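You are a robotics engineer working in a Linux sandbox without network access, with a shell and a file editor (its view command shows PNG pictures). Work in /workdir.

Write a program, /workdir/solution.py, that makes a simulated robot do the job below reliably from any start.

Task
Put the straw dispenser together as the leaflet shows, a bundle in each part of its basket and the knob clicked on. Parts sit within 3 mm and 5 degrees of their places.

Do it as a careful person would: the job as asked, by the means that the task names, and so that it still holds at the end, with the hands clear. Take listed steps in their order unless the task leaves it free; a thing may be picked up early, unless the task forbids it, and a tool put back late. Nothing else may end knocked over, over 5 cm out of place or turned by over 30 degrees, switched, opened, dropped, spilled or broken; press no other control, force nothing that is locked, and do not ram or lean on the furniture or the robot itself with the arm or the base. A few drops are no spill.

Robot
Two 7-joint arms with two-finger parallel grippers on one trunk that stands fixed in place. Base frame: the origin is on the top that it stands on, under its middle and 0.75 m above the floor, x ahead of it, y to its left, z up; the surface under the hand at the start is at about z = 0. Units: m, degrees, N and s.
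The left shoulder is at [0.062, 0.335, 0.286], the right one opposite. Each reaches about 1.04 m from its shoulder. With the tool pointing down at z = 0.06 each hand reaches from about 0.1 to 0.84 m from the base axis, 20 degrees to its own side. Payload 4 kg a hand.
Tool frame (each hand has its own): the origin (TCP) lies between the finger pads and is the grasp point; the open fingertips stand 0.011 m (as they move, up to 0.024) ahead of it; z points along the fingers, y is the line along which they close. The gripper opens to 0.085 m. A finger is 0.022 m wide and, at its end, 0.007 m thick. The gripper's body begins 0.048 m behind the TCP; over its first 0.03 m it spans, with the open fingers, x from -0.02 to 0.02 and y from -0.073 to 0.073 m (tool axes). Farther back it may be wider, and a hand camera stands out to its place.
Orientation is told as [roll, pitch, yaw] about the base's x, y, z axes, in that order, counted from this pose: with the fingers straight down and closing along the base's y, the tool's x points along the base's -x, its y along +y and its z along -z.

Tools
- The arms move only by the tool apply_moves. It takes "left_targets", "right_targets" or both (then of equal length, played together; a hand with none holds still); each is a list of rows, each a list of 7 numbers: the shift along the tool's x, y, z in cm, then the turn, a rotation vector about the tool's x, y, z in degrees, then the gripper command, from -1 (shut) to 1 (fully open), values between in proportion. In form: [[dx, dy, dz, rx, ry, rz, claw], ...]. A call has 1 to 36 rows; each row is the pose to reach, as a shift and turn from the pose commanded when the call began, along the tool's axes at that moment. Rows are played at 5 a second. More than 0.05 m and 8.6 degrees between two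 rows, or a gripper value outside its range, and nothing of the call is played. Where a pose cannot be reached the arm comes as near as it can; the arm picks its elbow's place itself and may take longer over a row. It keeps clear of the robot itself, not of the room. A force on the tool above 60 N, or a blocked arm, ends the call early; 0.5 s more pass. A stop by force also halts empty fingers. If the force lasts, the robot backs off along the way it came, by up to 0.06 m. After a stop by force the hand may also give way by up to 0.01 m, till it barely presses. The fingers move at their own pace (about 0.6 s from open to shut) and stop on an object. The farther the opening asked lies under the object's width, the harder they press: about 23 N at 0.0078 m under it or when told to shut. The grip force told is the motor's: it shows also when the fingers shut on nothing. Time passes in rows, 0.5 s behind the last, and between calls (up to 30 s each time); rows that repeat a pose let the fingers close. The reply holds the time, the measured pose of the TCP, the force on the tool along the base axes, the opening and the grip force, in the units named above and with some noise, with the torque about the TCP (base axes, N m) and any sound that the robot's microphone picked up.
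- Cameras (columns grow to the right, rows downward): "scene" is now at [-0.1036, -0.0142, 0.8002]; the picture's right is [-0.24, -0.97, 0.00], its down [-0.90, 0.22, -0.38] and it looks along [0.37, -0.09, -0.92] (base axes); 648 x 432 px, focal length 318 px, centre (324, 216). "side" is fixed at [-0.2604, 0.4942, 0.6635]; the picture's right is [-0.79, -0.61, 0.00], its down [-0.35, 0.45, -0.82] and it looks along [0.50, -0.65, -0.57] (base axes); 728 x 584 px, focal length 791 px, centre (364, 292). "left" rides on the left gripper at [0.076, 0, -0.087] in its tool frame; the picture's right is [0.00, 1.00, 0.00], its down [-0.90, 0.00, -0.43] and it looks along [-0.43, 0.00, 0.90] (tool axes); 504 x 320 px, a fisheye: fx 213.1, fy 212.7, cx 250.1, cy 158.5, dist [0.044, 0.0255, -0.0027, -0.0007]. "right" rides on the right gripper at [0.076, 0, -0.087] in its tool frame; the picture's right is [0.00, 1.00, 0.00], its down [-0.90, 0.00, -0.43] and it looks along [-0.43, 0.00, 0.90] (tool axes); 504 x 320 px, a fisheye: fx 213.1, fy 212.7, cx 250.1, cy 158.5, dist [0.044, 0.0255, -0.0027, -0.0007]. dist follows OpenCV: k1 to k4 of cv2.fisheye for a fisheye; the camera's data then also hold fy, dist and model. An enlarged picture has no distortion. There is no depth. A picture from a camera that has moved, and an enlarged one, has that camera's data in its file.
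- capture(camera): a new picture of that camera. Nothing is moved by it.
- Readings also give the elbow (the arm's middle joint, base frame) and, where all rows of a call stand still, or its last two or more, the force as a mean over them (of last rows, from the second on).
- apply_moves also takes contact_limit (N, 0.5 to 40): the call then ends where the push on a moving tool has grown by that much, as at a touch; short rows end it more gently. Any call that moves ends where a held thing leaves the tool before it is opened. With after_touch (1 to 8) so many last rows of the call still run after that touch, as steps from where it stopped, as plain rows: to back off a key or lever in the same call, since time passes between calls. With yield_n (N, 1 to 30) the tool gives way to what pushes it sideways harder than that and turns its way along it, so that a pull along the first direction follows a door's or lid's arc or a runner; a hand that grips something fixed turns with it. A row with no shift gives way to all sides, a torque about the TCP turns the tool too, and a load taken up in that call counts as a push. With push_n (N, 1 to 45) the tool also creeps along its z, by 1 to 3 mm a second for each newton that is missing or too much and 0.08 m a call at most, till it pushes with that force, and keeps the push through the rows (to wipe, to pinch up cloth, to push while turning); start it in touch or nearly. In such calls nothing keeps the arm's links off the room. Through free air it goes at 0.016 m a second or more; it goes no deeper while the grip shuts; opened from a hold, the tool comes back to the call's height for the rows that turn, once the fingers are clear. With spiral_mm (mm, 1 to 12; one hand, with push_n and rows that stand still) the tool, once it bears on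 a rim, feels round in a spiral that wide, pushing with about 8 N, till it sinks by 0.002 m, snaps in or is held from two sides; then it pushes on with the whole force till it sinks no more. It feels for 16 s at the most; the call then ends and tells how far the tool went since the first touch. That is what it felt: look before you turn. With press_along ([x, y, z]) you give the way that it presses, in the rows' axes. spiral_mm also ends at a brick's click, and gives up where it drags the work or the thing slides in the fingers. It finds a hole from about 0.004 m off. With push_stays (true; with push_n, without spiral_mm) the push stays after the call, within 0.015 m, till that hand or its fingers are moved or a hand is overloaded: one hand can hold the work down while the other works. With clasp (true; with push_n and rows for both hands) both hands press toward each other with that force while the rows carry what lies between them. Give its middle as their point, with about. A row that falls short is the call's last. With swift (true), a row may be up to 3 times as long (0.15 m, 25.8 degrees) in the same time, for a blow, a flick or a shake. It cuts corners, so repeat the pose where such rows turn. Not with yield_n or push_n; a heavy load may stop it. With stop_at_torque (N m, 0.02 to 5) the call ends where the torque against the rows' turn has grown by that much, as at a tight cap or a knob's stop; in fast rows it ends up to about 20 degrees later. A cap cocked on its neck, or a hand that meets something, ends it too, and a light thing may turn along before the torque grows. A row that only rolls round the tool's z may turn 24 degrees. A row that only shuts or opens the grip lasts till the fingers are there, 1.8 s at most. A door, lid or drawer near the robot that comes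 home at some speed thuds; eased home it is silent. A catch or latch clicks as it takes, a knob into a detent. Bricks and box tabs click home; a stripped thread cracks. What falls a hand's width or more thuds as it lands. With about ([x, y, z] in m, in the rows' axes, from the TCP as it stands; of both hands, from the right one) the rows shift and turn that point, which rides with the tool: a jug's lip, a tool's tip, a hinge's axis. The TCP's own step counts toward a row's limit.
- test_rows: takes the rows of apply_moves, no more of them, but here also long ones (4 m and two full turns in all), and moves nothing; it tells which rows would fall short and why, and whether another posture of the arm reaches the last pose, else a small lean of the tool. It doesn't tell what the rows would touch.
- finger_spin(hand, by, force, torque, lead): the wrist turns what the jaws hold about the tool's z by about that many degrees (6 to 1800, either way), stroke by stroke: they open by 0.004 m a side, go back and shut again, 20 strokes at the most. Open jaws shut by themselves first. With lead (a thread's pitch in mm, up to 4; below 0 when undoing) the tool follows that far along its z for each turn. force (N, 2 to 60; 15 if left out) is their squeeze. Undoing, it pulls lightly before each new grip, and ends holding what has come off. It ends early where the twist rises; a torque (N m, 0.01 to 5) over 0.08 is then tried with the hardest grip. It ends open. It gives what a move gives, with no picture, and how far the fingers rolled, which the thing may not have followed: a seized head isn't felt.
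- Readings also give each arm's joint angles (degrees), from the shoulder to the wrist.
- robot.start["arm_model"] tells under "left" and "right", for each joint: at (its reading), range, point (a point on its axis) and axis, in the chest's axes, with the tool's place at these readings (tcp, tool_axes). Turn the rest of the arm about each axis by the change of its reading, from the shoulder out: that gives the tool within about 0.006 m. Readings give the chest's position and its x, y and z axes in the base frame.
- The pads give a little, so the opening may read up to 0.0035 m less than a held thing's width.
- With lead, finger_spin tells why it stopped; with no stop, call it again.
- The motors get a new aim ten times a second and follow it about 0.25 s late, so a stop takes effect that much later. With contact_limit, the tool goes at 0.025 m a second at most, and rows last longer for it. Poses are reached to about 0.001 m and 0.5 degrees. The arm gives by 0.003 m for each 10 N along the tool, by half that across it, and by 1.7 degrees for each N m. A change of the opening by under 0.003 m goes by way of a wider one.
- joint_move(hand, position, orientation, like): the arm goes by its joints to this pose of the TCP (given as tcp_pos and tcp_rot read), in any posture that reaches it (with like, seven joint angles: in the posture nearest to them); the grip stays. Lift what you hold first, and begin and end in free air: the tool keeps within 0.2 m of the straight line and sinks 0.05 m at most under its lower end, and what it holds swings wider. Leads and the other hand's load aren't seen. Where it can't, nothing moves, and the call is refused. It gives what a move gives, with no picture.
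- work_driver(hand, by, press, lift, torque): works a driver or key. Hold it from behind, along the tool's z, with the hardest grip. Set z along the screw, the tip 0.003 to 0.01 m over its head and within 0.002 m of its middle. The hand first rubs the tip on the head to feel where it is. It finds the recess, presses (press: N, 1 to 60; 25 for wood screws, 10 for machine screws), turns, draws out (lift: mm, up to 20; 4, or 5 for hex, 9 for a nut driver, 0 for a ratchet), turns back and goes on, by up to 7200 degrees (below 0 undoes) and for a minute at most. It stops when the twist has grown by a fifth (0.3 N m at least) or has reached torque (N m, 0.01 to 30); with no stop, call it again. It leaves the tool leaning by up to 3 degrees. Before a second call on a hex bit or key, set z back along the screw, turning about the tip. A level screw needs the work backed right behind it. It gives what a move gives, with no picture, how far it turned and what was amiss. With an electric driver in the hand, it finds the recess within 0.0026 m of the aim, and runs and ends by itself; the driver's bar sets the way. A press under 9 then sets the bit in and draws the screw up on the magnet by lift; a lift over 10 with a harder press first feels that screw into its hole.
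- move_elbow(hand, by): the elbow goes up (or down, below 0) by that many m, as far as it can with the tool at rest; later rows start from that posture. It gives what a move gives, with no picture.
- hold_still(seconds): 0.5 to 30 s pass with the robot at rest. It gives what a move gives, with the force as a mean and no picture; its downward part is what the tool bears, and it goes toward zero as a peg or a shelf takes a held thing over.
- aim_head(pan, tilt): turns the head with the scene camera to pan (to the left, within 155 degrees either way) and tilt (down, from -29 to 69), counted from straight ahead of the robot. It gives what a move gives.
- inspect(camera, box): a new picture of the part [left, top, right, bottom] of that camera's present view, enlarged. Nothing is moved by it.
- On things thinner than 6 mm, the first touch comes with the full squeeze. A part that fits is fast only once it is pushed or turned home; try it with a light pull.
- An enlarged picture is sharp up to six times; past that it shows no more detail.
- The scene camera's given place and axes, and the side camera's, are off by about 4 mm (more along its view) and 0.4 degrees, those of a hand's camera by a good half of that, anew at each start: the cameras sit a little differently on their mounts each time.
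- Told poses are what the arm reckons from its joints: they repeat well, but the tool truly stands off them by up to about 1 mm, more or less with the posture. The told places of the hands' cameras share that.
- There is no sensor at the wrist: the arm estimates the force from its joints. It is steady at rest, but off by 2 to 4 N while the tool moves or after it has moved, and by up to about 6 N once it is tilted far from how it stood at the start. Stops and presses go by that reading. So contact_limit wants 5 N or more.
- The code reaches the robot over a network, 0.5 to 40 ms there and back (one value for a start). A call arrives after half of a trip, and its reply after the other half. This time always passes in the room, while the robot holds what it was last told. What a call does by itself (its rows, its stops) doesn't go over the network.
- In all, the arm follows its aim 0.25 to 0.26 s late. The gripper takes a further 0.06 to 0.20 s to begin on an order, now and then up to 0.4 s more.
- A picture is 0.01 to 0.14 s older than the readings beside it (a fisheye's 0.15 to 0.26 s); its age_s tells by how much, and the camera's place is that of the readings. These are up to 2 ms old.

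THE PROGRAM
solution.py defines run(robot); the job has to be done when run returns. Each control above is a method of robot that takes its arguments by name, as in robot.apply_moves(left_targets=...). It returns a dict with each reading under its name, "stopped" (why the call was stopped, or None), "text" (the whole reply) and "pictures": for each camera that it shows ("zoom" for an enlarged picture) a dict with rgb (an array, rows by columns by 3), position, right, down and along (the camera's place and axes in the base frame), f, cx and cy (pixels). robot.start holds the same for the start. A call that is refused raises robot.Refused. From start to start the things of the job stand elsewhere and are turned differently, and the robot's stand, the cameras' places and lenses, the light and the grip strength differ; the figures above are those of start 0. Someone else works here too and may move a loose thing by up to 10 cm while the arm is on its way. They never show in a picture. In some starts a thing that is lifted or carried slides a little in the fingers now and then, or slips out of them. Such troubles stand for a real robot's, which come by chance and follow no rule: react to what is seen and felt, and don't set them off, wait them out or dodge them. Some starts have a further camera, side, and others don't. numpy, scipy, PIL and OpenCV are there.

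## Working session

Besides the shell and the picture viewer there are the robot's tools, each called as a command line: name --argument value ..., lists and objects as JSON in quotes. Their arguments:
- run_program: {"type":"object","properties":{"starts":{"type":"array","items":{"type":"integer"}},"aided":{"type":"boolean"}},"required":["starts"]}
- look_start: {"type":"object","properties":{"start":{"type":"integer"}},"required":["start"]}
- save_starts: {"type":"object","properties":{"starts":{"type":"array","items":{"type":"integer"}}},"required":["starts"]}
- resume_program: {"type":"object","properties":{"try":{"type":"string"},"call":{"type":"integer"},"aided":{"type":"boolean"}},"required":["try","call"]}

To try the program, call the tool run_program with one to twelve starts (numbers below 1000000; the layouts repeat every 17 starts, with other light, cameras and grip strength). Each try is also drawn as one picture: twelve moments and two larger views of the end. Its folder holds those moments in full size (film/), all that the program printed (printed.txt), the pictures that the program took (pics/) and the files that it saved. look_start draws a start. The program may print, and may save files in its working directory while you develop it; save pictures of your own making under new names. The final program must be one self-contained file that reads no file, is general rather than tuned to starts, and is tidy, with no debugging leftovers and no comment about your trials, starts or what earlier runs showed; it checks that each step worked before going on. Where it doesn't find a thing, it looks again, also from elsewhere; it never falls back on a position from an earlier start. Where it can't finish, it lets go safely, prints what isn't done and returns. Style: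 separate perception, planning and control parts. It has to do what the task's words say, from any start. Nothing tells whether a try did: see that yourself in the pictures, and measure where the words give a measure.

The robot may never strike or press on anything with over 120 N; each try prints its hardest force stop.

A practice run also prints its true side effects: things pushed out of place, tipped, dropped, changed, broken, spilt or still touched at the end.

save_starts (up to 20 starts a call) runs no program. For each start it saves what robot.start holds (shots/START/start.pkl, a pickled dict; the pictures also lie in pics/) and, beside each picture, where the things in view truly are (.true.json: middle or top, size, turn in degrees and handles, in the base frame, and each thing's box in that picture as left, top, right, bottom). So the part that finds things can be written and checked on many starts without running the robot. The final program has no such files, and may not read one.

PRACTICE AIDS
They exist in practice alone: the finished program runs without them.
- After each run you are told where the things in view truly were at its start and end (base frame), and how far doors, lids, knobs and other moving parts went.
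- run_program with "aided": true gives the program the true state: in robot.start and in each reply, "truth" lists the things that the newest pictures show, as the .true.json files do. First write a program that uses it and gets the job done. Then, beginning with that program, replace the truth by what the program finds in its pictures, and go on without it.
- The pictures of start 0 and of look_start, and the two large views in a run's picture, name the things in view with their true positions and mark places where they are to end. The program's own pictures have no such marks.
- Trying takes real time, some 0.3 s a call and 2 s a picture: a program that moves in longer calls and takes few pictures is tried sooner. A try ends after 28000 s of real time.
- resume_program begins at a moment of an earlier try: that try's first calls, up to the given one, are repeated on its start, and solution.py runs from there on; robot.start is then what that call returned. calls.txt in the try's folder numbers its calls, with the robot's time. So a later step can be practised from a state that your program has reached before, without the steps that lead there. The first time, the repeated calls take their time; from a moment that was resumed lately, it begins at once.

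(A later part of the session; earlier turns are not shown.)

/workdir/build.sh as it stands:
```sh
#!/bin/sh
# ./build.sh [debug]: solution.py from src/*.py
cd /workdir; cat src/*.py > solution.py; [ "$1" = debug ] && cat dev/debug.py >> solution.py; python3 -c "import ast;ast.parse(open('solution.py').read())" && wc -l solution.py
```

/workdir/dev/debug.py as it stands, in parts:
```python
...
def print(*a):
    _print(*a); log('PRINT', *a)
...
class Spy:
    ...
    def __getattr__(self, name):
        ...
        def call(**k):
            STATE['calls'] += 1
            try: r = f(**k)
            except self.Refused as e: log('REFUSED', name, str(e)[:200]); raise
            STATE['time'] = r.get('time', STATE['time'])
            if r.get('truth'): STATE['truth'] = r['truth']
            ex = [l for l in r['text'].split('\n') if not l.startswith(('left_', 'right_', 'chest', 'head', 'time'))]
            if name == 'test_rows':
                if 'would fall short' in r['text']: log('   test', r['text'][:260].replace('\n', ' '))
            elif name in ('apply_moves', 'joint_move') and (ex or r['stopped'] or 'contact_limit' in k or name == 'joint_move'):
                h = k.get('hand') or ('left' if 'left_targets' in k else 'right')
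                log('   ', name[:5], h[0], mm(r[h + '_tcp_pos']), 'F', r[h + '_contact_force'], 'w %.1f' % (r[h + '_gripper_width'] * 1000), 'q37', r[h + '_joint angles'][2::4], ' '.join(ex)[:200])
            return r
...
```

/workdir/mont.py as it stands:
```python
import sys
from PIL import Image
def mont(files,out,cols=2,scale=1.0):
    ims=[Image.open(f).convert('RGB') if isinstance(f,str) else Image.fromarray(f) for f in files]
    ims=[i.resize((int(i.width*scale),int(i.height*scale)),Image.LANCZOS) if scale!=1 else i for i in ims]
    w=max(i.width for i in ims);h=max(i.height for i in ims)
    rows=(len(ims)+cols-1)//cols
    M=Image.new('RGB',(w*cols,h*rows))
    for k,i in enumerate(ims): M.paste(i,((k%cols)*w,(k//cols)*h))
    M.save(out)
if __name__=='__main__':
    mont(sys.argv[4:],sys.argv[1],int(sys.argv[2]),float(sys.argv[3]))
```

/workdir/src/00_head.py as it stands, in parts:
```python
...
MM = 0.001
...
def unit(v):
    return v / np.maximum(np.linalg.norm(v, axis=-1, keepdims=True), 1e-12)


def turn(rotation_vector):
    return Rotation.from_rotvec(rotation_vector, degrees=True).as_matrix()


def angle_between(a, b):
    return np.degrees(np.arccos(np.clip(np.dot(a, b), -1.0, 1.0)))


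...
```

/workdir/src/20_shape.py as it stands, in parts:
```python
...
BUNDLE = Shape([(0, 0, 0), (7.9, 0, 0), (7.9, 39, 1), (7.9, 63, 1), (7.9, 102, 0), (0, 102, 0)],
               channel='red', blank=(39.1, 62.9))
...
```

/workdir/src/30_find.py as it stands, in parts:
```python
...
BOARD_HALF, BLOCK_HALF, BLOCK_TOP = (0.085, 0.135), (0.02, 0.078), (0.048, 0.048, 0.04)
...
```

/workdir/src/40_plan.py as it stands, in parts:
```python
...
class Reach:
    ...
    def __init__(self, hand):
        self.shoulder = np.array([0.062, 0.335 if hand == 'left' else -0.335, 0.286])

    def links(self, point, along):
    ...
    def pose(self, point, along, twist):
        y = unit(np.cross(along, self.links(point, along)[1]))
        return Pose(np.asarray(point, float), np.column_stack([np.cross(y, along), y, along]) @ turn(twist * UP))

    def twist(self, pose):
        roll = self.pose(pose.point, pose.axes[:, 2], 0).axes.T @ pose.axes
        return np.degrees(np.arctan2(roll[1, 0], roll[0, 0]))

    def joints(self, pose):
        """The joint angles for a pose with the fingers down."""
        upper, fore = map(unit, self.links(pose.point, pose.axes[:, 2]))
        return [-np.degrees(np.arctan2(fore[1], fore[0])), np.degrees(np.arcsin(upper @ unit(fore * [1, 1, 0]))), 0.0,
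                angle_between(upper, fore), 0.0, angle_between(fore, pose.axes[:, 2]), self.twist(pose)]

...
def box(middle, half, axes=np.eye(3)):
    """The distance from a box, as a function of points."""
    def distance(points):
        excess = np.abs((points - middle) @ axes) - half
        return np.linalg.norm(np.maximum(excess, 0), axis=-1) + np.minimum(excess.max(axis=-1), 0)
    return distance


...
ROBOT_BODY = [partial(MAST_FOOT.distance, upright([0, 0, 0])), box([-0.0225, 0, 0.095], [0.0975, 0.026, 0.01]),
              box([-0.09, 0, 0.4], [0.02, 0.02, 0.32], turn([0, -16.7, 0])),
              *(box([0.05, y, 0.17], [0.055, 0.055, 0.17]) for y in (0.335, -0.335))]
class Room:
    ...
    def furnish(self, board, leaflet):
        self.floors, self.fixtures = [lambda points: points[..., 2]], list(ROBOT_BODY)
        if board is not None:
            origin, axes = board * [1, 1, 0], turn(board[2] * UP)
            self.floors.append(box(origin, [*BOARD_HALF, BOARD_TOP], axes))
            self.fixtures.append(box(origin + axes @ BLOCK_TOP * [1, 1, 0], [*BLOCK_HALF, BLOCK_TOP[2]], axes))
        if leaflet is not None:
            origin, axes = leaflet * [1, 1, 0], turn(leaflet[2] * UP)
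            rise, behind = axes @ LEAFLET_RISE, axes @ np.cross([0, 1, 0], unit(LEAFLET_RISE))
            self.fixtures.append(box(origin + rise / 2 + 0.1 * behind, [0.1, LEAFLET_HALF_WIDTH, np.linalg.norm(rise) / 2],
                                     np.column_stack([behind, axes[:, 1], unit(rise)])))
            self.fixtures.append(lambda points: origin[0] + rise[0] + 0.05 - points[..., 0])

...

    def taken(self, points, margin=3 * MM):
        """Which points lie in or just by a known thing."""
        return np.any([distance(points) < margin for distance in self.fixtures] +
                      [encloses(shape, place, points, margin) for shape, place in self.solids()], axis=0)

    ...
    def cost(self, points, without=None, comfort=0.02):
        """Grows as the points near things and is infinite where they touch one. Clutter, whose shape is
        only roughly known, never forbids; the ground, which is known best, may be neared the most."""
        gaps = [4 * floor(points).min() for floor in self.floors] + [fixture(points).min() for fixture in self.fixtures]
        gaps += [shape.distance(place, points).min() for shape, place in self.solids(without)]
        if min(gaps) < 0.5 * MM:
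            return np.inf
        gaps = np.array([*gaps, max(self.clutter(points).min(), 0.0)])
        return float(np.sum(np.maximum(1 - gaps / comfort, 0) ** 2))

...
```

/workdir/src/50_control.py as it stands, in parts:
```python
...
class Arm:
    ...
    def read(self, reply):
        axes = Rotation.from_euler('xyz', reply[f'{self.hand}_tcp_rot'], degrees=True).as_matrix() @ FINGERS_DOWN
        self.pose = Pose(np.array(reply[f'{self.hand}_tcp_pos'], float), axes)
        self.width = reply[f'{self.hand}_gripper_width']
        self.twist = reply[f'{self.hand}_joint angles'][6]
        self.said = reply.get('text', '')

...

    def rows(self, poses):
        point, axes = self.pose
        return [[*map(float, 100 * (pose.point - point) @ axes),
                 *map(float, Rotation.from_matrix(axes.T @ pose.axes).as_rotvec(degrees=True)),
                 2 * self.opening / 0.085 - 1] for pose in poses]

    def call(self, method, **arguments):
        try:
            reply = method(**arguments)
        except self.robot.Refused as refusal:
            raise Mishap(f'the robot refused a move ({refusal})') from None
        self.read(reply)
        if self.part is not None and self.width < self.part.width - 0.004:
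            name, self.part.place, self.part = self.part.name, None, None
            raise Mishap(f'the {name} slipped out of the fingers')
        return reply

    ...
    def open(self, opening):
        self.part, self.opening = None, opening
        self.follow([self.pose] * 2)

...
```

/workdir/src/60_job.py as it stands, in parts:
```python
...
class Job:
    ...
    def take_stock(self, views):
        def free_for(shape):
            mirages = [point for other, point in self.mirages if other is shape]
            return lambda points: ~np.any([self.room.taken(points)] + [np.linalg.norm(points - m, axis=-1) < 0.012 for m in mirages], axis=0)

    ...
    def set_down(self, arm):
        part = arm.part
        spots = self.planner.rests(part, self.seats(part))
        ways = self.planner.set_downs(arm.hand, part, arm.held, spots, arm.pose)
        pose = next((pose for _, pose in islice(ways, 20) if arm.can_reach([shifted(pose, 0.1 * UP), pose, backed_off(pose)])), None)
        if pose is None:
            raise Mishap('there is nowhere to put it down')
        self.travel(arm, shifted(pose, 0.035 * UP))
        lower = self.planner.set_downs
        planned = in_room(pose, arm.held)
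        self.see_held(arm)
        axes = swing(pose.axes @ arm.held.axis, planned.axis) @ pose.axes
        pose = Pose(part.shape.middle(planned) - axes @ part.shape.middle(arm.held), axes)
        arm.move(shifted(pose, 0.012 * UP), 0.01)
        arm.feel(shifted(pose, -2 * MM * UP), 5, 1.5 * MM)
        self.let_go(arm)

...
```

```bash
cd /workdir; python3 -c "
import pickle,numpy as np
np.set_printoptions(precision=3,suppress=True)
s=pickle.load(open('shots/0/start.pkl','rb'))
for h in ('left','right'):
    m=s['arm_model'][h]
    print(h, m if not isinstance(m,dict) else '')
    if isinstance(m,dict):
        for k,v in m.items(): print(k,v)
"; cat dev/kin.py; cat dev/load.py
```

```text
left 
at [27.7, 12.84, -14.65, 86.84, 3.24, 80.7, 137.56]
range [[-175.0, 175.0], [-126.0, 126.0], [-175.0, 175.0], [2.0, 145.0], [-175.0, 175.0], [-117.0, 117.0], [-175.0, 175.0]]
point [[0.06, 0.33, -0.1283], [0.0625, 0.3348, 0.0], [0.1068, 0.3187, 0.2052], [0.144, 0.2922, 0.4106], [0.2913, 0.1484, 0.3775], [0.3682, 0.0776, 0.3604], [0.3682, 0.0774, 0.193]]
axis [[0.0, 0.0, -1.0], [0.4648, 0.8854, 0.0], [0.1967, -0.1033, 0.975], [0.6681, 0.7419, -0.0562], [0.7273, -0.6672, -0.1609], [0.6759, 0.737, -0.0005], [0.0003, -0.0009, -1.0]]
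slides [False, False, False, False, False, False, False]
tcp [0.3682, 0.0772, 0.0509]
tool_axes [[-1.0, 0.0014, -0.0003], [0.0014, 1.0, -0.0009], [0.0003, -0.0009, -1.0]]
right 
at [-26.59, 31.25, -63.61, 84.95, 28.1, 81.05, 142.0]
range [[-175.0, 175.0], [-126.0, 126.0], [-175.0, 175.0], [2.0, 145.0], [-175.0, 175.0], [-117.0, 117.0], [-175.0, 175.0]]
point [[0.06, -0.33, -0.1283], [0.0576, -0.3348, 0.0], [0.1523, -0.3894, 0.1799], [0.2468, -0.4335, 0.3627], [0.4061, -0.302, 0.3335], [0.4884, -0.2375, 0.3171], [0.4885, -0.2373, 0.1497]]
axis [[0.0, 0.0, 1.0], [0.4475, 0.8943, 0.0], [-0.4639, 0.2322, -0.8549], [-0.4859, 0.7403, 0.4647], [-0.7787, -0.6081, 0.1545], [-0.6155, 0.7881, -0.0007], [-0.0013, -0.0002, 1.0]]
slides [False, False, False, False, False, False, False]
tcp [0.4887, -0.2373, 0.0076]
tool_axes [[-1.0, 0.0002, -0.0013], [0.0002, 1.0, 0.0002], [0.0013, 0.0002, -1.0]]
class Kinematics:
    def __init__(self, model, chest):
        self.at = np.radians(model['at'])
        self.limit = np.radians(model['range'])
        self.point = np.array(model['point']) + chest
        self.axis = np.array(model['axis'], float)
        self.axis /= np.linalg.norm(self.axis, axis=1)[:, None]
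        self.tcp = np.array(model['tcp']) + chest
        self.tool = Rot.from_matrix(np.array(model['tool_axes']).T).as_matrix()
    def forward(self, q):
        R, t = np.eye(3), np.zeros(3)
        points, axes = [], []
        for p, a, d in zip(self.point, self.axis, q - self.at):
            points.append(R @ p + t); axes.append(R @ a)
            S = cv2.Rodrigues(a * d)[0]
            t = t + R @ (p - S @ p); R = R @ S
        return R @ self.tcp + t, R @ self.tool, np.array(points), np.array(axes)
import sys,glob,pickle,time,numpy as np
sys.path.insert(0,'/workdir')
from mont import mont
np.set_printoptions(precision=2,suppress=True,linewidth=170)
import types
S=types.ModuleType('S'); sys.modules['S']=S
exec(compile(''.join(open(f).read() for f in sorted(glob.glob('/workdir/src/*.py'))),'S','exec'),S.__dict__)
def survey(o):
    V=[v for v in o['views'] if v['tag']=='survey']
    return [S.View('scene',S.stitch([v for v in V if v['cam']=='scene']))]+[S.View(v['cam'],v) for v in V if v['cam']!='scene']

import cv2
from scipy.spatial.transform import Rotation as Rot
SH=lambda:{'foot':S.FOOT,'jar':S.JAR,'basket':S.BASKET,'bundle':S.BUNDLE,'lid':S.LID,'knob':S.KNOB}
def draw(view,shape,place,col=(0,255,0),img=None,sc=1):
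    img=cv2.resize(view.rgb,None,fx=sc,fy=sc,interpolation=cv2.INTER_CUBIC) if img is None else img
    P,_=shape.edges(view.origin,shape.middle(place)[None],place.axis[None])
    for u in view.pixels(P[0]): cv2.circle(img,tuple(np.int32(np.round(((u+0.5)*sc-0.5)*16))),14,col,-1,cv2.LINE_AA,4)
    return img
def crop(view,shape,place,size=400,pad=1.15,extra=(),gain=1.0):
    P,_=shape.edges(view.origin,shape.middle(place)[None],place.axis[None]); u=view.pixels(P[0])
    c=(u.min(0)+u.max(0))/2; h=np.ptp(u,axis=0).max()/2*pad; sc=size/2/h
    M=np.array([[sc,0,size/2-sc*c[0]],[0,sc,size/2-sc*c[1]]])
    img=cv2.warpAffine(np.uint8(np.clip(view.rgb*float(gain),0,255)),M,(size,size),flags=cv2.INTER_CUBIC)
    for sh,pl,col in [(shape,place,(0,255,0)),*extra]:
        P,_=sh.edges(view.origin,sh.middle(pl)[None],pl.axis[None])
        for q in view.pixels(P[0])@M[:,:2].T+M[:,2]: cv2.circle(img,tuple(np.int32(np.round(q*16))),12,col,-1,cv2.LINE_AA,4)
    return img
def tile(ims,cols,out='/workdir/tmp/a.png'):
    ims=list(ims)
    while len(ims)%cols: ims.append(ims[0]*0)
    cv2.imwrite(out,np.vstack([np.hstack(ims[i:i+cols]) for i in range(0,len(ims),cols)])[...,::-1])
```

```bash
cd /workdir; python3 - <<'E'
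import re
p='src/40_plan.py'; s=open(p).read()
s=s.replace("""        self.shoulder = np.array([0.062, 0.335 if hand == 'left' else -0.335, 0.286])
""","""        self.side = 1 if hand == 'left' else -1     # the right arm is the left one's mirror image
        self.shoulder = np.array([0.062, 0.335 * self.side, 0.286])
""")
s=s.replace("""        return [-np.degrees(np.arctan2(fore[1], fore[0])), np.degrees(np.arcsin(upper @ unit(fore * [1, 1, 0]))), 0.0,
                angle_between(upper, fore), 0.0, angle_between(fore, pose.axes[:, 2]), self.twist(pose)]""",
"""        return [-self.side * np.degrees(np.arctan2(fore[1], fore[0])), np.degrees(np.arcsin(upper @ unit(fore * [1, 1, 0]))),
                0.0, angle_between(upper, fore), 0.0, angle_between(fore, pose.axes[:, 2]), self.side * self.twist(pose)]""")
open(p,'w').write(s)
p='src/50_control.py'; s=open(p).read()
s=s.replace("self.twist = reply[f'{self.hand}_joint angles'][6]","self.twist = self.reach.side * reply[f'{self.hand}_joint angles'][6]")
open(p,'w').write(s)
p='dev/debug.py'; s=open(p).read()
s=s.replace("if not l.startswith(('left_', 'right_', 'chest', 'head', 'time'))]","if not l.startswith(('left_', 'right_', 'chest', 'head', 'time', 'left joints allow', 'right joints allow'))]")
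open(p,'w').write(s)
E
./build.sh debug
```

```text
1609 solution.py
```

run_program --starts '[8]' --aided true

```text
start 8: the program ran to its end; ended at 916 s after 503 calls; force stops 0; side effects: none; picture: runs/013_start8/film.png
truly, at the start (base frame, m): dispenser foot middle [0.268, -0.188, 0.011], turned -93.0 degrees; clear straw jar middle [0.267, -0.07, 0.059], turned -155.0 degrees; lift basket middle [0.134, 0.1, 0.076], turned 56.0 degrees; straw bundle middle [0.358, 0.265, 0.059], turned -90.0 degrees; straw bundle middle [0.358, 0.213, 0.059], turned -90.0 degrees; straw bundle middle [0.358, 0.161, 0.059], turned -90.0 degrees; domed lid middle [0.237, 0.266, 0.019], turned 155.0 degrees; lift knob middle [0.184, -0.096, 0.012], turned -133.0 degrees; straw dispenser leaflet middle [0.534, -0.006, 0.133], turned -86.0 degrees; napkin box base middle [0.466, 0.384, 0.007], turned -83.0 degrees; napkin box middle [0.624, 0.378, 0.03], turned -90.0 degrees; salt shaker middle [0.57, -0.3, 0.044], turned -90.0 degrees; straw board middle [0.31, 0.165, 0.02], turned -90.0 degrees; standing paper napkin middle [0.349, -0.34, 0.09], its own corners [[0.348, -0.308, 0.04], [0.353, -0.372, 0.04], [0.355, -0.382, 0.138], [0.342, -0.298, 0.138]], 8% lying open; pepper shaker middle [0.58, -0.37, 0.044], turned -90.0 degrees; full napkin box middle [0.35, -0.34, 0.035], turned -82.0 degrees
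truly, at the end (base frame, m): dispenser foot middle [0.268, -0.188, 0.011], turned -93.0 degrees; clear straw jar middle [0.268, -0.189, 0.067], turned -155.0 degrees; lift basket middle [0.267, -0.189, 0.088], turned 26.0 degrees; straw bundle middle [0.272, -0.199, 0.066], turned -136.0 degrees; straw bundle middle [0.358, 0.213, 0.059], turned -90.0 degrees; straw bundle middle [0.358, 0.161, 0.059], turned -90.0 degrees; domed lid middle [0.237, 0.266, 0.019], turned 155.0 degrees; lift knob middle [0.184, -0.096, 0.012], turned -133.0 degrees; standing paper napkin middle [0.349, -0.34, 0.09], its own corners [[0.348, -0.308, 0.04], [0.353, -0.372, 0.04], [0.355, -0.382, 0.138], [0.342, -0.298, 0.138]], 8% lying open; napkin wrapper middle [0.288, 0.638, 0.019]; open paper napkin middle [0.34, -0.58, 0.001], its own corners [[0.243, -0.468, 0.0], [0.228, -0.677, 0.0], [0.437, -0.692, 0.0], [0.452, -0.483, 0.0]], 100% lying open; spray bottle trigger middle [0.602, -0.695, 0.225], turned to -0.0 degrees (shut 0.0, open 20.0); napkin stack middle [0.285, 0.646, 0.017]; full napkin box middle [0.35, -0.34, 0.035], turned -82.0 degrees
truly, parts that move: spray bottle trigger turns from 0 (shut) to 20 (open) degrees: -0 at the start, -0 to -0 on the way, -0 at the end
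bundle 1: it is not to be seen.
bundle 1: it has been moved.
bundle 1: it is not to be seen.
bundle 1: it is not to be seen.
bundle 1: it is not to be seen.
bundle 1: it is not to be seen.
bundle 2: it is not to be seen.
bundle 2: it is not to be seen.
bundle 2: it is not to be seen.
bundle 2: it is not to be seen.
bundle 2: it is not to be seen.
bundle 2: it is not to be seen.
bundle 2: it is not to be seen.
Not done: bundle 2, bundle 3, lid, knob
```

```bash
cd /workdir; grep -v "joint [lr]" runs/013_start8/log.txt | cut -c1-190 | head -120
```

```text
  63.2   36    30 survey foot [267.5 -187.8 11.0] tilt 0.0 (err [-0.5 0.2 0.0] tilt 0) 0.52
  63.2   36    30 survey jar [266.2 -69.8 58.8] tilt 0.1 (err [-0.8 0.2 -0.2] tilt 0) 0.41
  63.2   36    30 survey basket [134.6 99.6 74.9] tilt 0.2 (err [0.6 -0.4 -1.1] tilt 0) 0.59
  63.2   36    30 survey lid [237.4 264.9 19.1] tilt 0.7 (err [0.4 -1.1 0.1] tilt 0) 0.54
  63.2   36    30 survey knob [184.1 -96.1 11.6] tilt 1.3 (err [0.1 -0.1 -0.4] tilt 0) 0.60
 107.3   45    30 pin jar [266.7 -70.5 57.5] tilt 0.0 (err [-0.3 -0.5 -1.5] tilt 0) 0.60 2
 107.3   46    31 plan jar left direct tilt 0 twist 87 slant 0 cost 0.00 to [267.5 -187.8 119.4]
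 114.2   49    31 pick jar [266.9 -70.9 57.5] tilt 0.0 (err [-0.1 -0.9 -1.5] tilt 0) 0.58 moved [0.1 -0.3 0.0]
 118.6   51    31     apply l [267.0 -70.7 109.3] F [0.7, -0.3, 0.8] w 74.4 q37 [-79.1, 34.0] 
 122.8   55    31 grip jar 55.5
 126.6   59    31 sight_dispenser foot [268.4 -188.7 10.2] tilt 0.0 (err [0.4 -0.7 -0.8] tilt 0) 0.73 moved [-0.2 -0.1 -0.8]
 126.6   60    31 held jar [326.1 -138.9 137.3] tilt 0.4 (err [0.1 -0.9 -1.7] tilt 0) 0.52 moved [-0.0 -0.6 0.4] 0.0
 128.9   63    31 held jar [268.7 -189.9 101.8] tilt 0.1 (err [-0.3 -0.9 -1.2] tilt 0) 0.49 moved [-0.1 0.1 -0.4] 0.0
 134.7   67    31     apply l [267.9 -189.0 117.7] F [-1.3, 1.1, 2.9] w 55.5 q37 [-75.4, 41.6] 
 142.1   75    32 pin jar [268.0 -189.7 65.4] tilt 0.0 (err [0.0 -0.7 -1.6] tilt 0) 0.48 2
 142.1   75    32 CHECK jar True
 159.0   84    33 pin basket [133.6 100.0 75.0] tilt 0.0 (err [-0.4 -0.0 -1.0] tilt 0) 0.77 2
 159.0   85    33 plan basket right direct tilt 0 twist 81 slant 0 cost 0.00 to [268.4 -188.7 159.9]
 165.2   88    33 pick basket [133.1 98.6 75.0] tilt 0.0 (err [-0.9 -1.4 -1.0] tilt 0) 0.62 moved [-0.5 -1.4 0.0]
 169.5   90    33     apply r [132.7 98.8 146.0] F [0.2, 1.8, 0.4] w 34.4 q37 [-23.7, -94.5] 
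 173.8   94    33 grip basket 5.9
 178.8   98    34 sight_dispenser rim [267.2 -188.6 123.7] tilt 0.0 (err [-0.8 0.4 56.7] tilt 0) 0.75 moved [-0.4 -0.2 -1.3]
 178.8   99    34 held basket [198.1 -162.8 117.9] tilt 0.3 (err [-0.9 0.2 -2.1] tilt 0) 0.71 moved [-0.2 0.1 0.4] 0.0
 182.5  102    34 held basket [266.6 -189.0 222.6] tilt 0.3 (err [-1.4 -0.0 -1.4] tilt 0) 0.71 moved [0.0 0.4 -0.1] 0.0
 190.0  106    34     apply r [267.1 -188.3 238.8] F [1.1, 0.7, -1.0] w 5.9 q37 [-6.5, -63.4] 
 194.5  107    34     apply r [266.6 -188.5 200.5] F [-1.2, 0.7, 0.0] w 5.9 q37 [-6.9, -63.6] 
 199.1  108    34     apply r [266.7 -188.2 159.6] F [1.5, -0.6, -1.4] w 5.9 q37 [-6.9, -64.6] 
 200.3  109    34     apply r [267.0 -188.0 158.0] F [-0.5, 1.3, 1.0] w 5.9 q37 [-6.9, -64.7] stopped in row 2 (right hand): the force on the tool changed by as much as was asked; the comman
 207.3  117    35 pin basket [266.2 -188.2 87.3] tilt 0.0 (err [-0.8 0.8 -0.7] tilt 0) 0.73 2
 207.3  117    35 dividers 117 0.65 [116.0]
 207.3  117    35 CHECK basket True
 245.4  139    43 survey foot [267.4 -187.6 11.0] tilt 0.0 (err [-0.6 0.4 0.0] tilt 0) 0.47
 245.4  139    43 survey jar [267.4 -187.6 67.0] tilt 0.0 (err [-0.6 1.4 0.0] tilt 0) 0.30
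 245.4  139    43 survey basket [267.4 -187.6 88.0] tilt 0.0 (err [0.4 1.4 0.0] tilt 0) 0.43
 245.4  139    43 survey lid [237.4 264.9 18.9] tilt 1.2 (err [0.4 -1.1 -0.1] tilt 0) 0.63
 245.4  139    43 survey knob [184.2 -95.9 11.8] tilt 1.0 (err [0.2 0.1 -0.2] tilt 0) 0.58
 245.4  139    43 PRINT bundle 1: it is not to be seen.
 294.4  161    53 survey foot [267.9 -188.9 11.0] tilt 0.0 (err [-0.1 -0.9 0.0] tilt 0) 0.43
 294.4  161    53 survey jar [267.9 -188.9 67.0] tilt 0.0 (err [-0.1 0.1 0.0] tilt 0) 0.31
 294.4  161    53 survey basket [267.9 -188.9 88.0] tilt 0.0 (err [0.9 0.1 0.0] tilt 0) 0.35
 294.4  161    53 survey bundle [376.0 273.8 49.1] tilt 14.7 (err [18.0 8.8 -9.9] tilt 0) 0.22
 294.4  161    53 survey lid [236.7 265.8 17.2] tilt 4.0 (err [-0.3 -0.2 -1.8] tilt 0) 0.58
 294.4  161    53 survey knob [184.0 -96.2 10.8] tilt 0.8 (err [-0.0 -0.2 -1.2] tilt 0) 0.55
 314.9  168    54 pin bundle [360.3 267.2 56.5] tilt 16.3 (err [2.3 2.2 -2.5] tilt 0) 0.33 2
 314.9  169    56 plan bundle 1 left direct tilt 16 twist 8 slant 0 cost 0.00 to [274.3 -177.7 152.4]
 320.7  171    56 pick bundle [360.7 268.2 56.8] tilt 16.3 (err [2.7 3.2 -2.2] tilt 0) 0.13 moved [0.4 1.1 0.3]
 320.7  171    56 PRINT bundle 1: it has been moved.
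 361.0  197    65 survey foot [267.5 -187.8 11.0] tilt 0.0 (err [-0.5 0.2 0.0] tilt 0) 0.44
 361.0  197    65 survey jar [267.5 -187.8 67.0] tilt 0.0 (err [-0.5 1.2 0.0] tilt 0) 0.28
 361.0  197    65 survey basket [267.5 -187.8 88.0] tilt 0.0 (err [0.5 1.2 0.0] tilt 0) 0.37
 361.0  197    65 survey lid [237.3 264.9 18.8] tilt 1.4 (err [0.3 -1.1 -0.2] tilt 0) 0.63
 361.0  197    65 survey knob [184.1 -96.2 11.8] tilt 1.2 (err [0.1 -0.2 -0.2] tilt 0) 0.60
 361.0  197    65 PRINT bundle 1: it is not to be seen.
 410.9  219    74 survey foot [267.7 -188.9 11.0] tilt 0.0 (err [-0.3 -0.9 0.0] tilt 0) 0.43
 410.9  219    74 survey jar [267.7 -188.9 67.0] tilt 0.0 (err [-0.3 0.1 0.0] tilt 0) 0.32
 410.9  219    74 survey basket [267.7 -188.9 88.0] tilt 0.0 (err [0.7 0.1 0.0] tilt 0) 0.35
 410.9  219    74 survey lid [236.3 265.4 18.0] tilt 5.0 (err [-0.7 -0.6 -1.0] tilt 0) 0.47
 410.9  219    74 survey knob [184.0 -96.3 10.6] tilt 0.7 (err [0.0 -0.3 -1.4] tilt 0) 0.55
 410.9  219    74 PRINT bundle 1: it is not to be seen.
 451.5  240    82 survey foot [268.0 -188.1 11.0] tilt 0.0 (err [0.0 -0.1 0.0] tilt 0) 0.49
 451.5  240    82 survey jar [268.0 -188.1 67.0] tilt 0.0 (err [0.0 0.9 0.0] tilt 0) 0.34
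 451.5  240    82 survey basket [268.0 -188.1 88.0] tilt 0.0 (err [1.0 0.9 0.0] tilt 0) 0.46
 451.5  240    82 survey lid [237.5 265.3 18.9] tilt 1.1 (err [0.5 -0.7 -0.1] tilt 0) 0.59
 451.5  240    82 survey knob [184.6 -96.2 10.6] tilt 0.6 (err [0.6 -0.2 -1.4] tilt 0) 0.43
 451.5  240    82 PRINT bundle 1: it is not to be seen.
 490.8  261    89 survey foot [267.5 -187.7 11.0] tilt 0.0 (err [-0.5 0.3 0.0] tilt 0) 0.43
 490.8  261    89 survey jar [267.5 -187.7 67.0] tilt 0.0 (err [-0.5 1.3 0.0] tilt 0) 0.28
 490.8  261    89 survey basket [267.5 -187.7 88.0] tilt 0.0 (err [0.5 1.3 0.0] tilt 0) 0.38
 490.8  261    89 survey lid [237.5 265.0 18.6] tilt 1.3 (err [0.5 -1.0 -0.4] tilt 0) 0.63
 490.8  261    89 survey knob [183.8 -96.1 11.9] tilt 1.4 (err [-0.2 -0.1 -0.1] tilt 0) 0.60
 490.8  261    89 PRINT bundle 1: it is not to be seen.
 539.5  283    97 survey foot [267.9 -188.8 11.0] tilt 0.0 (err [-0.1 -0.8 0.0] tilt 0) 0.43
 539.5  283    97 survey jar [267.9 -188.8 67.0] tilt 0.0 (err [-0.1 0.2 0.0] tilt 0) 0.32
 539.5  283    97 survey basket [267.9 -188.8 88.0] tilt 0.0 (err [0.9 0.2 0.0] tilt 0) 0.35
 539.5  283    97 survey bundle [376.4 274.1 48.4] tilt 14.4 (err [18.4 9.1 -10.6] tilt 0) 0.21
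 539.5  283    97 survey lid [236.4 265.7 18.2] tilt 4.8 (err [-0.6 -0.3 -0.8] tilt 0) 0.47
 539.5  283    97 survey knob [184.0 -96.2 10.5] tilt 1.1 (err [0.0 -0.2 -1.5] tilt 0) 0.56
 558.2  291    98 pin bundle [357.9 263.9 56.9] tilt 0.0 (err [-0.1 -1.1 -2.1] tilt 0) 0.40 2
 558.2  292   100    test left hand would fall short: row 9, 10, 11 (row 9: joint 6, 7 at its end (1 is at the shoulder); short by 0.025 m and 37.0 degrees; another posture of the arm reache
 558.2  293   100    test left hand would fall short: row 9, 10 (row 9: joint 6, 7 at its end (1 is at the shoulder); short by 0.052 m and 75.0 degrees; another posture of the arm reaches th
 558.2  294   100    test left hand would fall short: row 10, 11 (row 10: joint 6, 7 at its end (1 is at the shoulder); short by 0.047 m and 76.0 degrees; another posture of the arm reaches 
 558.2  295   100    test left hand would fall short: row 9, 10 (row 9: joint 6, 7 at its end (1 is at the shoulder); short by 0.043 m and 77.0 degrees; another posture of the arm reaches th
 558.2  296   100    test left hand would fall short: row 9, 10 (row 9: joint 6, 7 at its end (1 is at the shoulder); short by 0.039 m and 78.0 degrees; another posture of the arm reaches th
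 558.2  297   100    test left hand would fall short: row 10, 11 (row 10: joint 6, 7 at its end (1 is at the shoulder); short by 0.036 m and 78.0 degrees; another posture of the arm reaches 
 558.2  298   100    test left hand would fall short: row 9, 10 (row 9: joint 6, 7 at its end (1 is at the shoulder); short by 0.034 m and 79.0 degrees; another posture of the arm reaches th
 558.2  299   101    test left hand would fall short: row 9, 10 (row 9: joint 6, 7 at its end (1 is at the shoulder); short by 0.032 m and 79.0 degrees; another posture of the arm reaches th
 558.2  300   101    test left hand would fall short: row 10, 11 (row 10: joint 6, 7 at its end (1 is at the shoulder); short by 0.028 m and 80.0 degrees; another posture of the arm reaches 
 558.2  301   101    test left hand would fall short: row 9, 10 (row 9: joint 6, 7 at its end (1 is at the shoulder); short by 0.03 m and 80.0 degrees; another posture of the arm reaches the
 558.2  302   101    test left hand would fall short: row 4, 5, 7, 8, 9, 10, 11 (row 4: joint 6, 7 at its end (1 is at the shoulder); short by 0.002 m and 3.0 degrees; another posture of the
 558.2  303   101    test left hand would fall short: row 10, 11 (row 10: joint 6, 7 at its end (1 is at the shoulder); short by 0.027 m and 80.0 degrees; another posture of the arm reaches 
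 558.2  304   101    test left hand would fall short: row 9, 10, 11 (row 9: joint 6, 7 at its end (1 is at the shoulder); short by 0.137 m and 5.0 degrees; another posture of the arm reaches
 558.2  305   101    test left hand would fall short: row 10, 11 (row 10: the arm would meet the robot's body; short by 0.044 m and 100.0 degrees; another posture of the arm reaches the last
 558.2  306   101    test left hand would fall short: row 9, 10 (row 9: the arm would meet the robot's body; short by 0.069 m and 94.0 degrees; another posture of the arm reaches the last po
 558.2  307   101    test left hand would fall short: row 9, 10 (row 9: the arm would meet the robot's body; short by 0.066 m and 95.0 degrees; another posture of the arm reaches the last po
 558.2  308   101    test left hand would fall short: row 9, 10 (row 9: the arm would meet the robot's body; short by 0.059 m and 96.0 degrees; another posture of the arm reaches the last po
 558.2  309   101    test left hand would fall short: row 9, 10 (row 9: the arm would meet the robot's body; short by 0.054 m and 98.0 degrees; another posture of the arm reaches the last po
 558.2  310   101    test left hand would fall short: row 9, 10 (row 9: the arm would meet the robot's body; short by 0.047 m and 99.0 degrees; another posture of the arm reaches the last po
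 558.2  311   101    test left hand would fall short: row 9, 10 (row 9: the arm would meet the robot's body; short by 0.039 m and 100.0 degrees; another posture of the arm reaches the last p
 558.2  312   101    test left hand would fall short: row 10, 11 (row 10: the arm would meet the robot's body; short by 0.035 m and 101.0 degrees; another posture of the arm reaches the last
 558.2  313   101    test left hand would fall short: row 9, 10, 11 (row 9: joint 6, 7 at its end (1 is at the shoulder); short by 0.028 m and 44.0 degrees; another posture of the arm reache
 558.2  314   102    test left hand would fall short: row 10, 11 (row 10: the arm would meet the robot's body; short by 0.032 m and 101.0 degrees; another posture of the arm reaches the last
 558.2  315   102    test left hand would fall short: row 4, 5, 6, 7, 8, 9, 10, 11 (row 4: joint 6, 7 at its end (1 is at the shoulder); short by 0.002 m and 10.0 degrees; another posture of
 567.2  318   102 plan bundle 1 right direct tilt 0 twist 79 slant 0 cost 0.00 to [274.3 -177.7 152.4]
 575.8  321   102 pick bundle [356.5 265.2 56.9] tilt 0.0 (err [-1.5 0.2 -2.1] tilt 0) 0.50 moved [-1.3 1.3 0.0]
 580.1  323   102     apply r [356.5 265.3 120.9] F [0.3, 0.2, 1.5] w 34.0 q37 [-29.8, -90.1] 
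 582.5  325   102 grip bundle 1 15.9
 588.2  329   102 sight_dispenser rim [266.6 -188.2 124.3] tilt 0.0 (err [-1.4 0.8 57.3] tilt 0) 0.83 moved [-0.1 -0.2 -0.7]
 588.2  329   102 dividers 115 0.66 [116.0]
 588.2  330   103 held bundle [209.7 -140.6 127.4] tilt 0.4 (err [-0.3 0.4 -0.6] tilt 1) 0.67 moved [0.9 0.5 -1.2] 0.0
 591.2  333   103 held bundle [272.0 -200.4 235.4] tilt 0.1 (err [-1.0 -0.4 -0.6] tilt 0) 0.68 moved [0.2 0.1 -0.4] 0.0
 598.7  337   103     apply r [272.0 -199.3 232.3] F [0.4, 1.0, -0.1] w 15.9 q37 [-22.1, -89.1] 
 603.2  338   103     apply r [272.1 -198.8 182.6] F [0.0, 0.5, 0.0] w 15.9 q37 [-22.8, -92.9] 
 606.1  339   103     apply r [271.6 -198.7 152.1] F [-0.4, 0.3, 0.5] w 15.9 q37 [-22.7, -96.2] 
 610.9  344   103 sight_dispenser rim [266.9 -188.2 124.5] tilt 0.0 (err [-1.1 0.8 57.5] tilt 0) 0.78 moved [-0.1 0.1 -0.5]
 610.9  344   103 dividers 115 0.68 [116.0]
 610.9  344   103 CHECK bundle 1 True
 646.9  367   109 survey foot [267.5 -188.0 11.0] tilt 0.0 (err [-0.5 -0.0 0.0] tilt 0) 0.42
 646.9  367   109 survey jar [267.5 -188.0 67.0] tilt 0.0 (err [-0.5 1.0 0.0] tilt 0) 0.31
 646.9  367   109 survey basket [267.5 -188.0 88.0] tilt 0.0 (err [0.5 1.0 0.0] tilt 0) 0.30
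 646.9  367   109 survey lid [237.2 264.7 19.0] tilt 2.0 (err [0.2 -1.3 -0.0] tilt 0) 0.62
```

View /workdir/runs/013_start8/film.png

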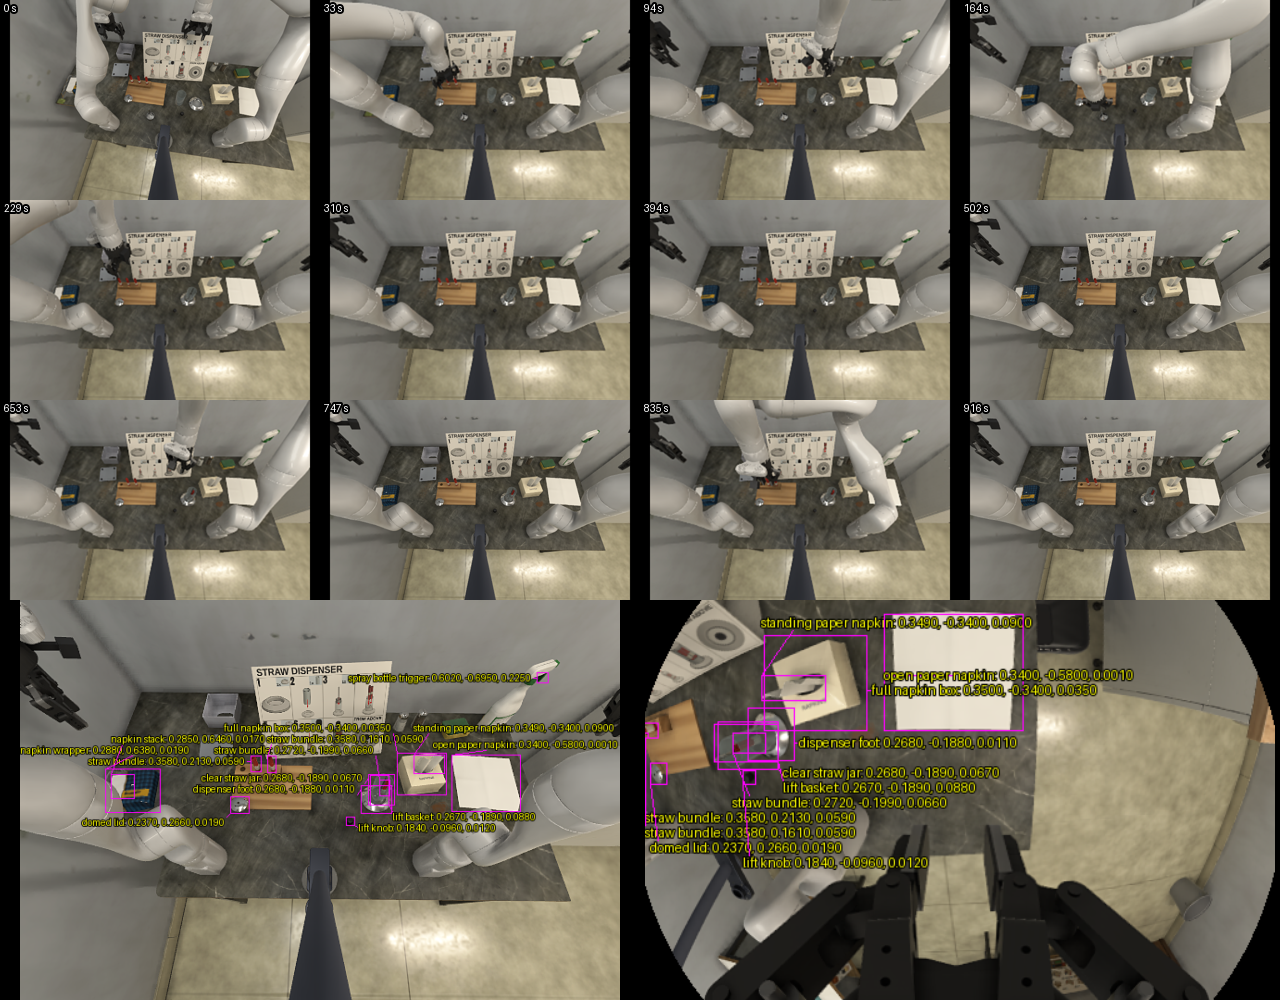

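```bash
cd /workdir; python3 - <<'E'
p='src/40_plan.py'; s=open(p).read()
s=s.replace("""        self.floors, self.fixtures = [lambda points: points[..., 2]], list(ROBOT_BODY)
""","""        self.floors, self.blocks, self.fixtures = [lambda points: points[..., 2]], [], list(ROBOT_BODY)
""")
s=s.replace("self.fixtures.append(box(origin + axes @ BLOCK_TOP","self.blocks.append(box(origin + axes @ BLOCK_TOP")
s=s.replace('''    def taken(self, points, margin=3 * MM):
        """Which points lie in or just by a known thing."""
        return np.any([distance(points) < margin for distance in self.fixtures] +''','''    def taken(self, points, margin=3 * MM, with_block=True):
        """Which points lie in or just by a known thing."""
        return np.any([distance(points) < margin for distance in self.fixtures + with_block * self.blocks] +''')
s=s.replace("[fixture(points).min() for fixture in self.fixtures]","[thing(points).min() for thing in self.blocks + self.fixtures]")
open(p,'w').write(s)
p='src/60_job.py'; s=open(p).read()
s=s.replace("[self.room.taken(points)] +","[self.room.taken(points, with_block=shape is not BUNDLE)] +")
s=s.replace("        lower = self.planner.set_downs\n","")
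open(p,'w').write(s)
p='src/50_control.py'; s=open(p).read()
old=s[s.index("    def rows(self, poses):"):s.index("    def call(self")]
new='''    def rows(self, poses):
        """The poses as the robot takes them. The turns run on without a jump, also past half a turn."""
        (point, axes), roll, rows = self.pose, np.zeros(3), []
        for pose in poses:
            short = Rotation.from_matrix(axes.T @ pose.axes).as_rotvec(degrees=True)
            roll = min((short, short - 360 * unit(short)), key=lambda way: np.linalg.norm(way - roll))
            rows.append([*(100 * (pose.point - point) @ axes).tolist(), *roll.tolist(), 2 * self.opening / 0.085 - 1])
        return rows

'''
s=s.replace(old,new)
open(p,'w').write(s)
E
./build.sh debug
```

```text
1611 solution.py
```

run_program --starts '[8]' --aided true

```text
start 8: the program ran to its end; ended at 490 s after 323 calls; force stops 0; side effects: none; picture: runs/014_start8/film.png
truly, at the start (base frame, m): dispenser foot middle [0.268, -0.188, 0.011], turned -93.0 degrees; clear straw jar middle [0.267, -0.07, 0.059], turned -155.0 degrees; lift basket middle [0.134, 0.1, 0.076], turned 56.0 degrees; straw bundle middle [0.358, 0.265, 0.059], turned -90.0 degrees; straw bundle middle [0.358, 0.213, 0.059], turned -90.0 degrees; straw bundle middle [0.358, 0.161, 0.059], turned -90.0 degrees; domed lid middle [0.237, 0.266, 0.019], turned 155.0 degrees; lift knob middle [0.184, -0.096, 0.012], turned -133.0 degrees; straw dispenser leaflet middle [0.534, -0.006, 0.133], turned -86.0 degrees; napkin box base middle [0.466, 0.384, 0.007], turned -83.0 degrees; napkin box middle [0.624, 0.378, 0.03], turned -90.0 degrees; salt shaker middle [0.57, -0.3, 0.044], turned -90.0 degrees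; straw board middle [0.31, 0.165, 0.02], turned -90.0 degrees; standing paper napkin middle [0.349, -0.34, 0.09], its own corners [[0.348, -0.308, 0.04], [0.353, -0.372, 0.04], [0.355, -0.382, 0.138], [0.342, -0.298, 0.138]], 8% lying open; pepper shaker middle [0.58, -0.37, 0.044], turned -90.0 degrees; full napkin box middle [0.35, -0.34, 0.035], turned -82.0 degrees
truly, at the end (base frame, m): dispenser foot middle [0.268, -0.188, 0.011], turned -93.0 degrees; clear straw jar middle [0.268, -0.189, 0.067], turned -155.0 degrees; lift basket middle [0.268, -0.189, 0.088], turned 26.0 degrees; straw bundle middle [0.276, -0.178, 0.066], turned -113.0 degrees; straw bundle middle [0.272, -0.2, 0.066], turned -138.0 degrees; straw bundle middle [0.256, -0.187, 0.066], turned -167.0 degrees; domed lid middle [0.268, -0.189, 0.131], turned 109.0 degrees; lift knob middle [0.268, -0.189, 0.164], turned -118.0 degrees; standing paper napkin middle [0.349, -0.34, 0.09], its own corners [[0.348, -0.308, 0.04], [0.353, -0.372, 0.04], [0.355, -0.382, 0.138], [0.342, -0.298, 0.138]], 8% lying open; napkin wrapper middle [0.288, 0.638, 0.019]; open paper napkin middle [0.34, -0.58, 0.001], its own corners [[0.243, -0.468, 0.0], [0.228, -0.677, 0.0], [0.437, -0.692, 0.0], [0.452, -0.483, 0.0]], 100% lying open; spray bottle trigger middle [0.602, -0.695, 0.225], turned to -0.0 degrees (shut 0.0, open 20.0); napkin stack middle [0.285, 0.646, 0.017]; full napkin box middle [0.35, -0.34, 0.035], turned -82.0 degrees
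truly, parts that move: spray bottle trigger turns from 0 (shut) to 20 (open) degrees: -0 at the start, -0 to -0 on the way, -0 at the end
jar: the right hand finds nowhere to look from.
The dispenser is together.
```

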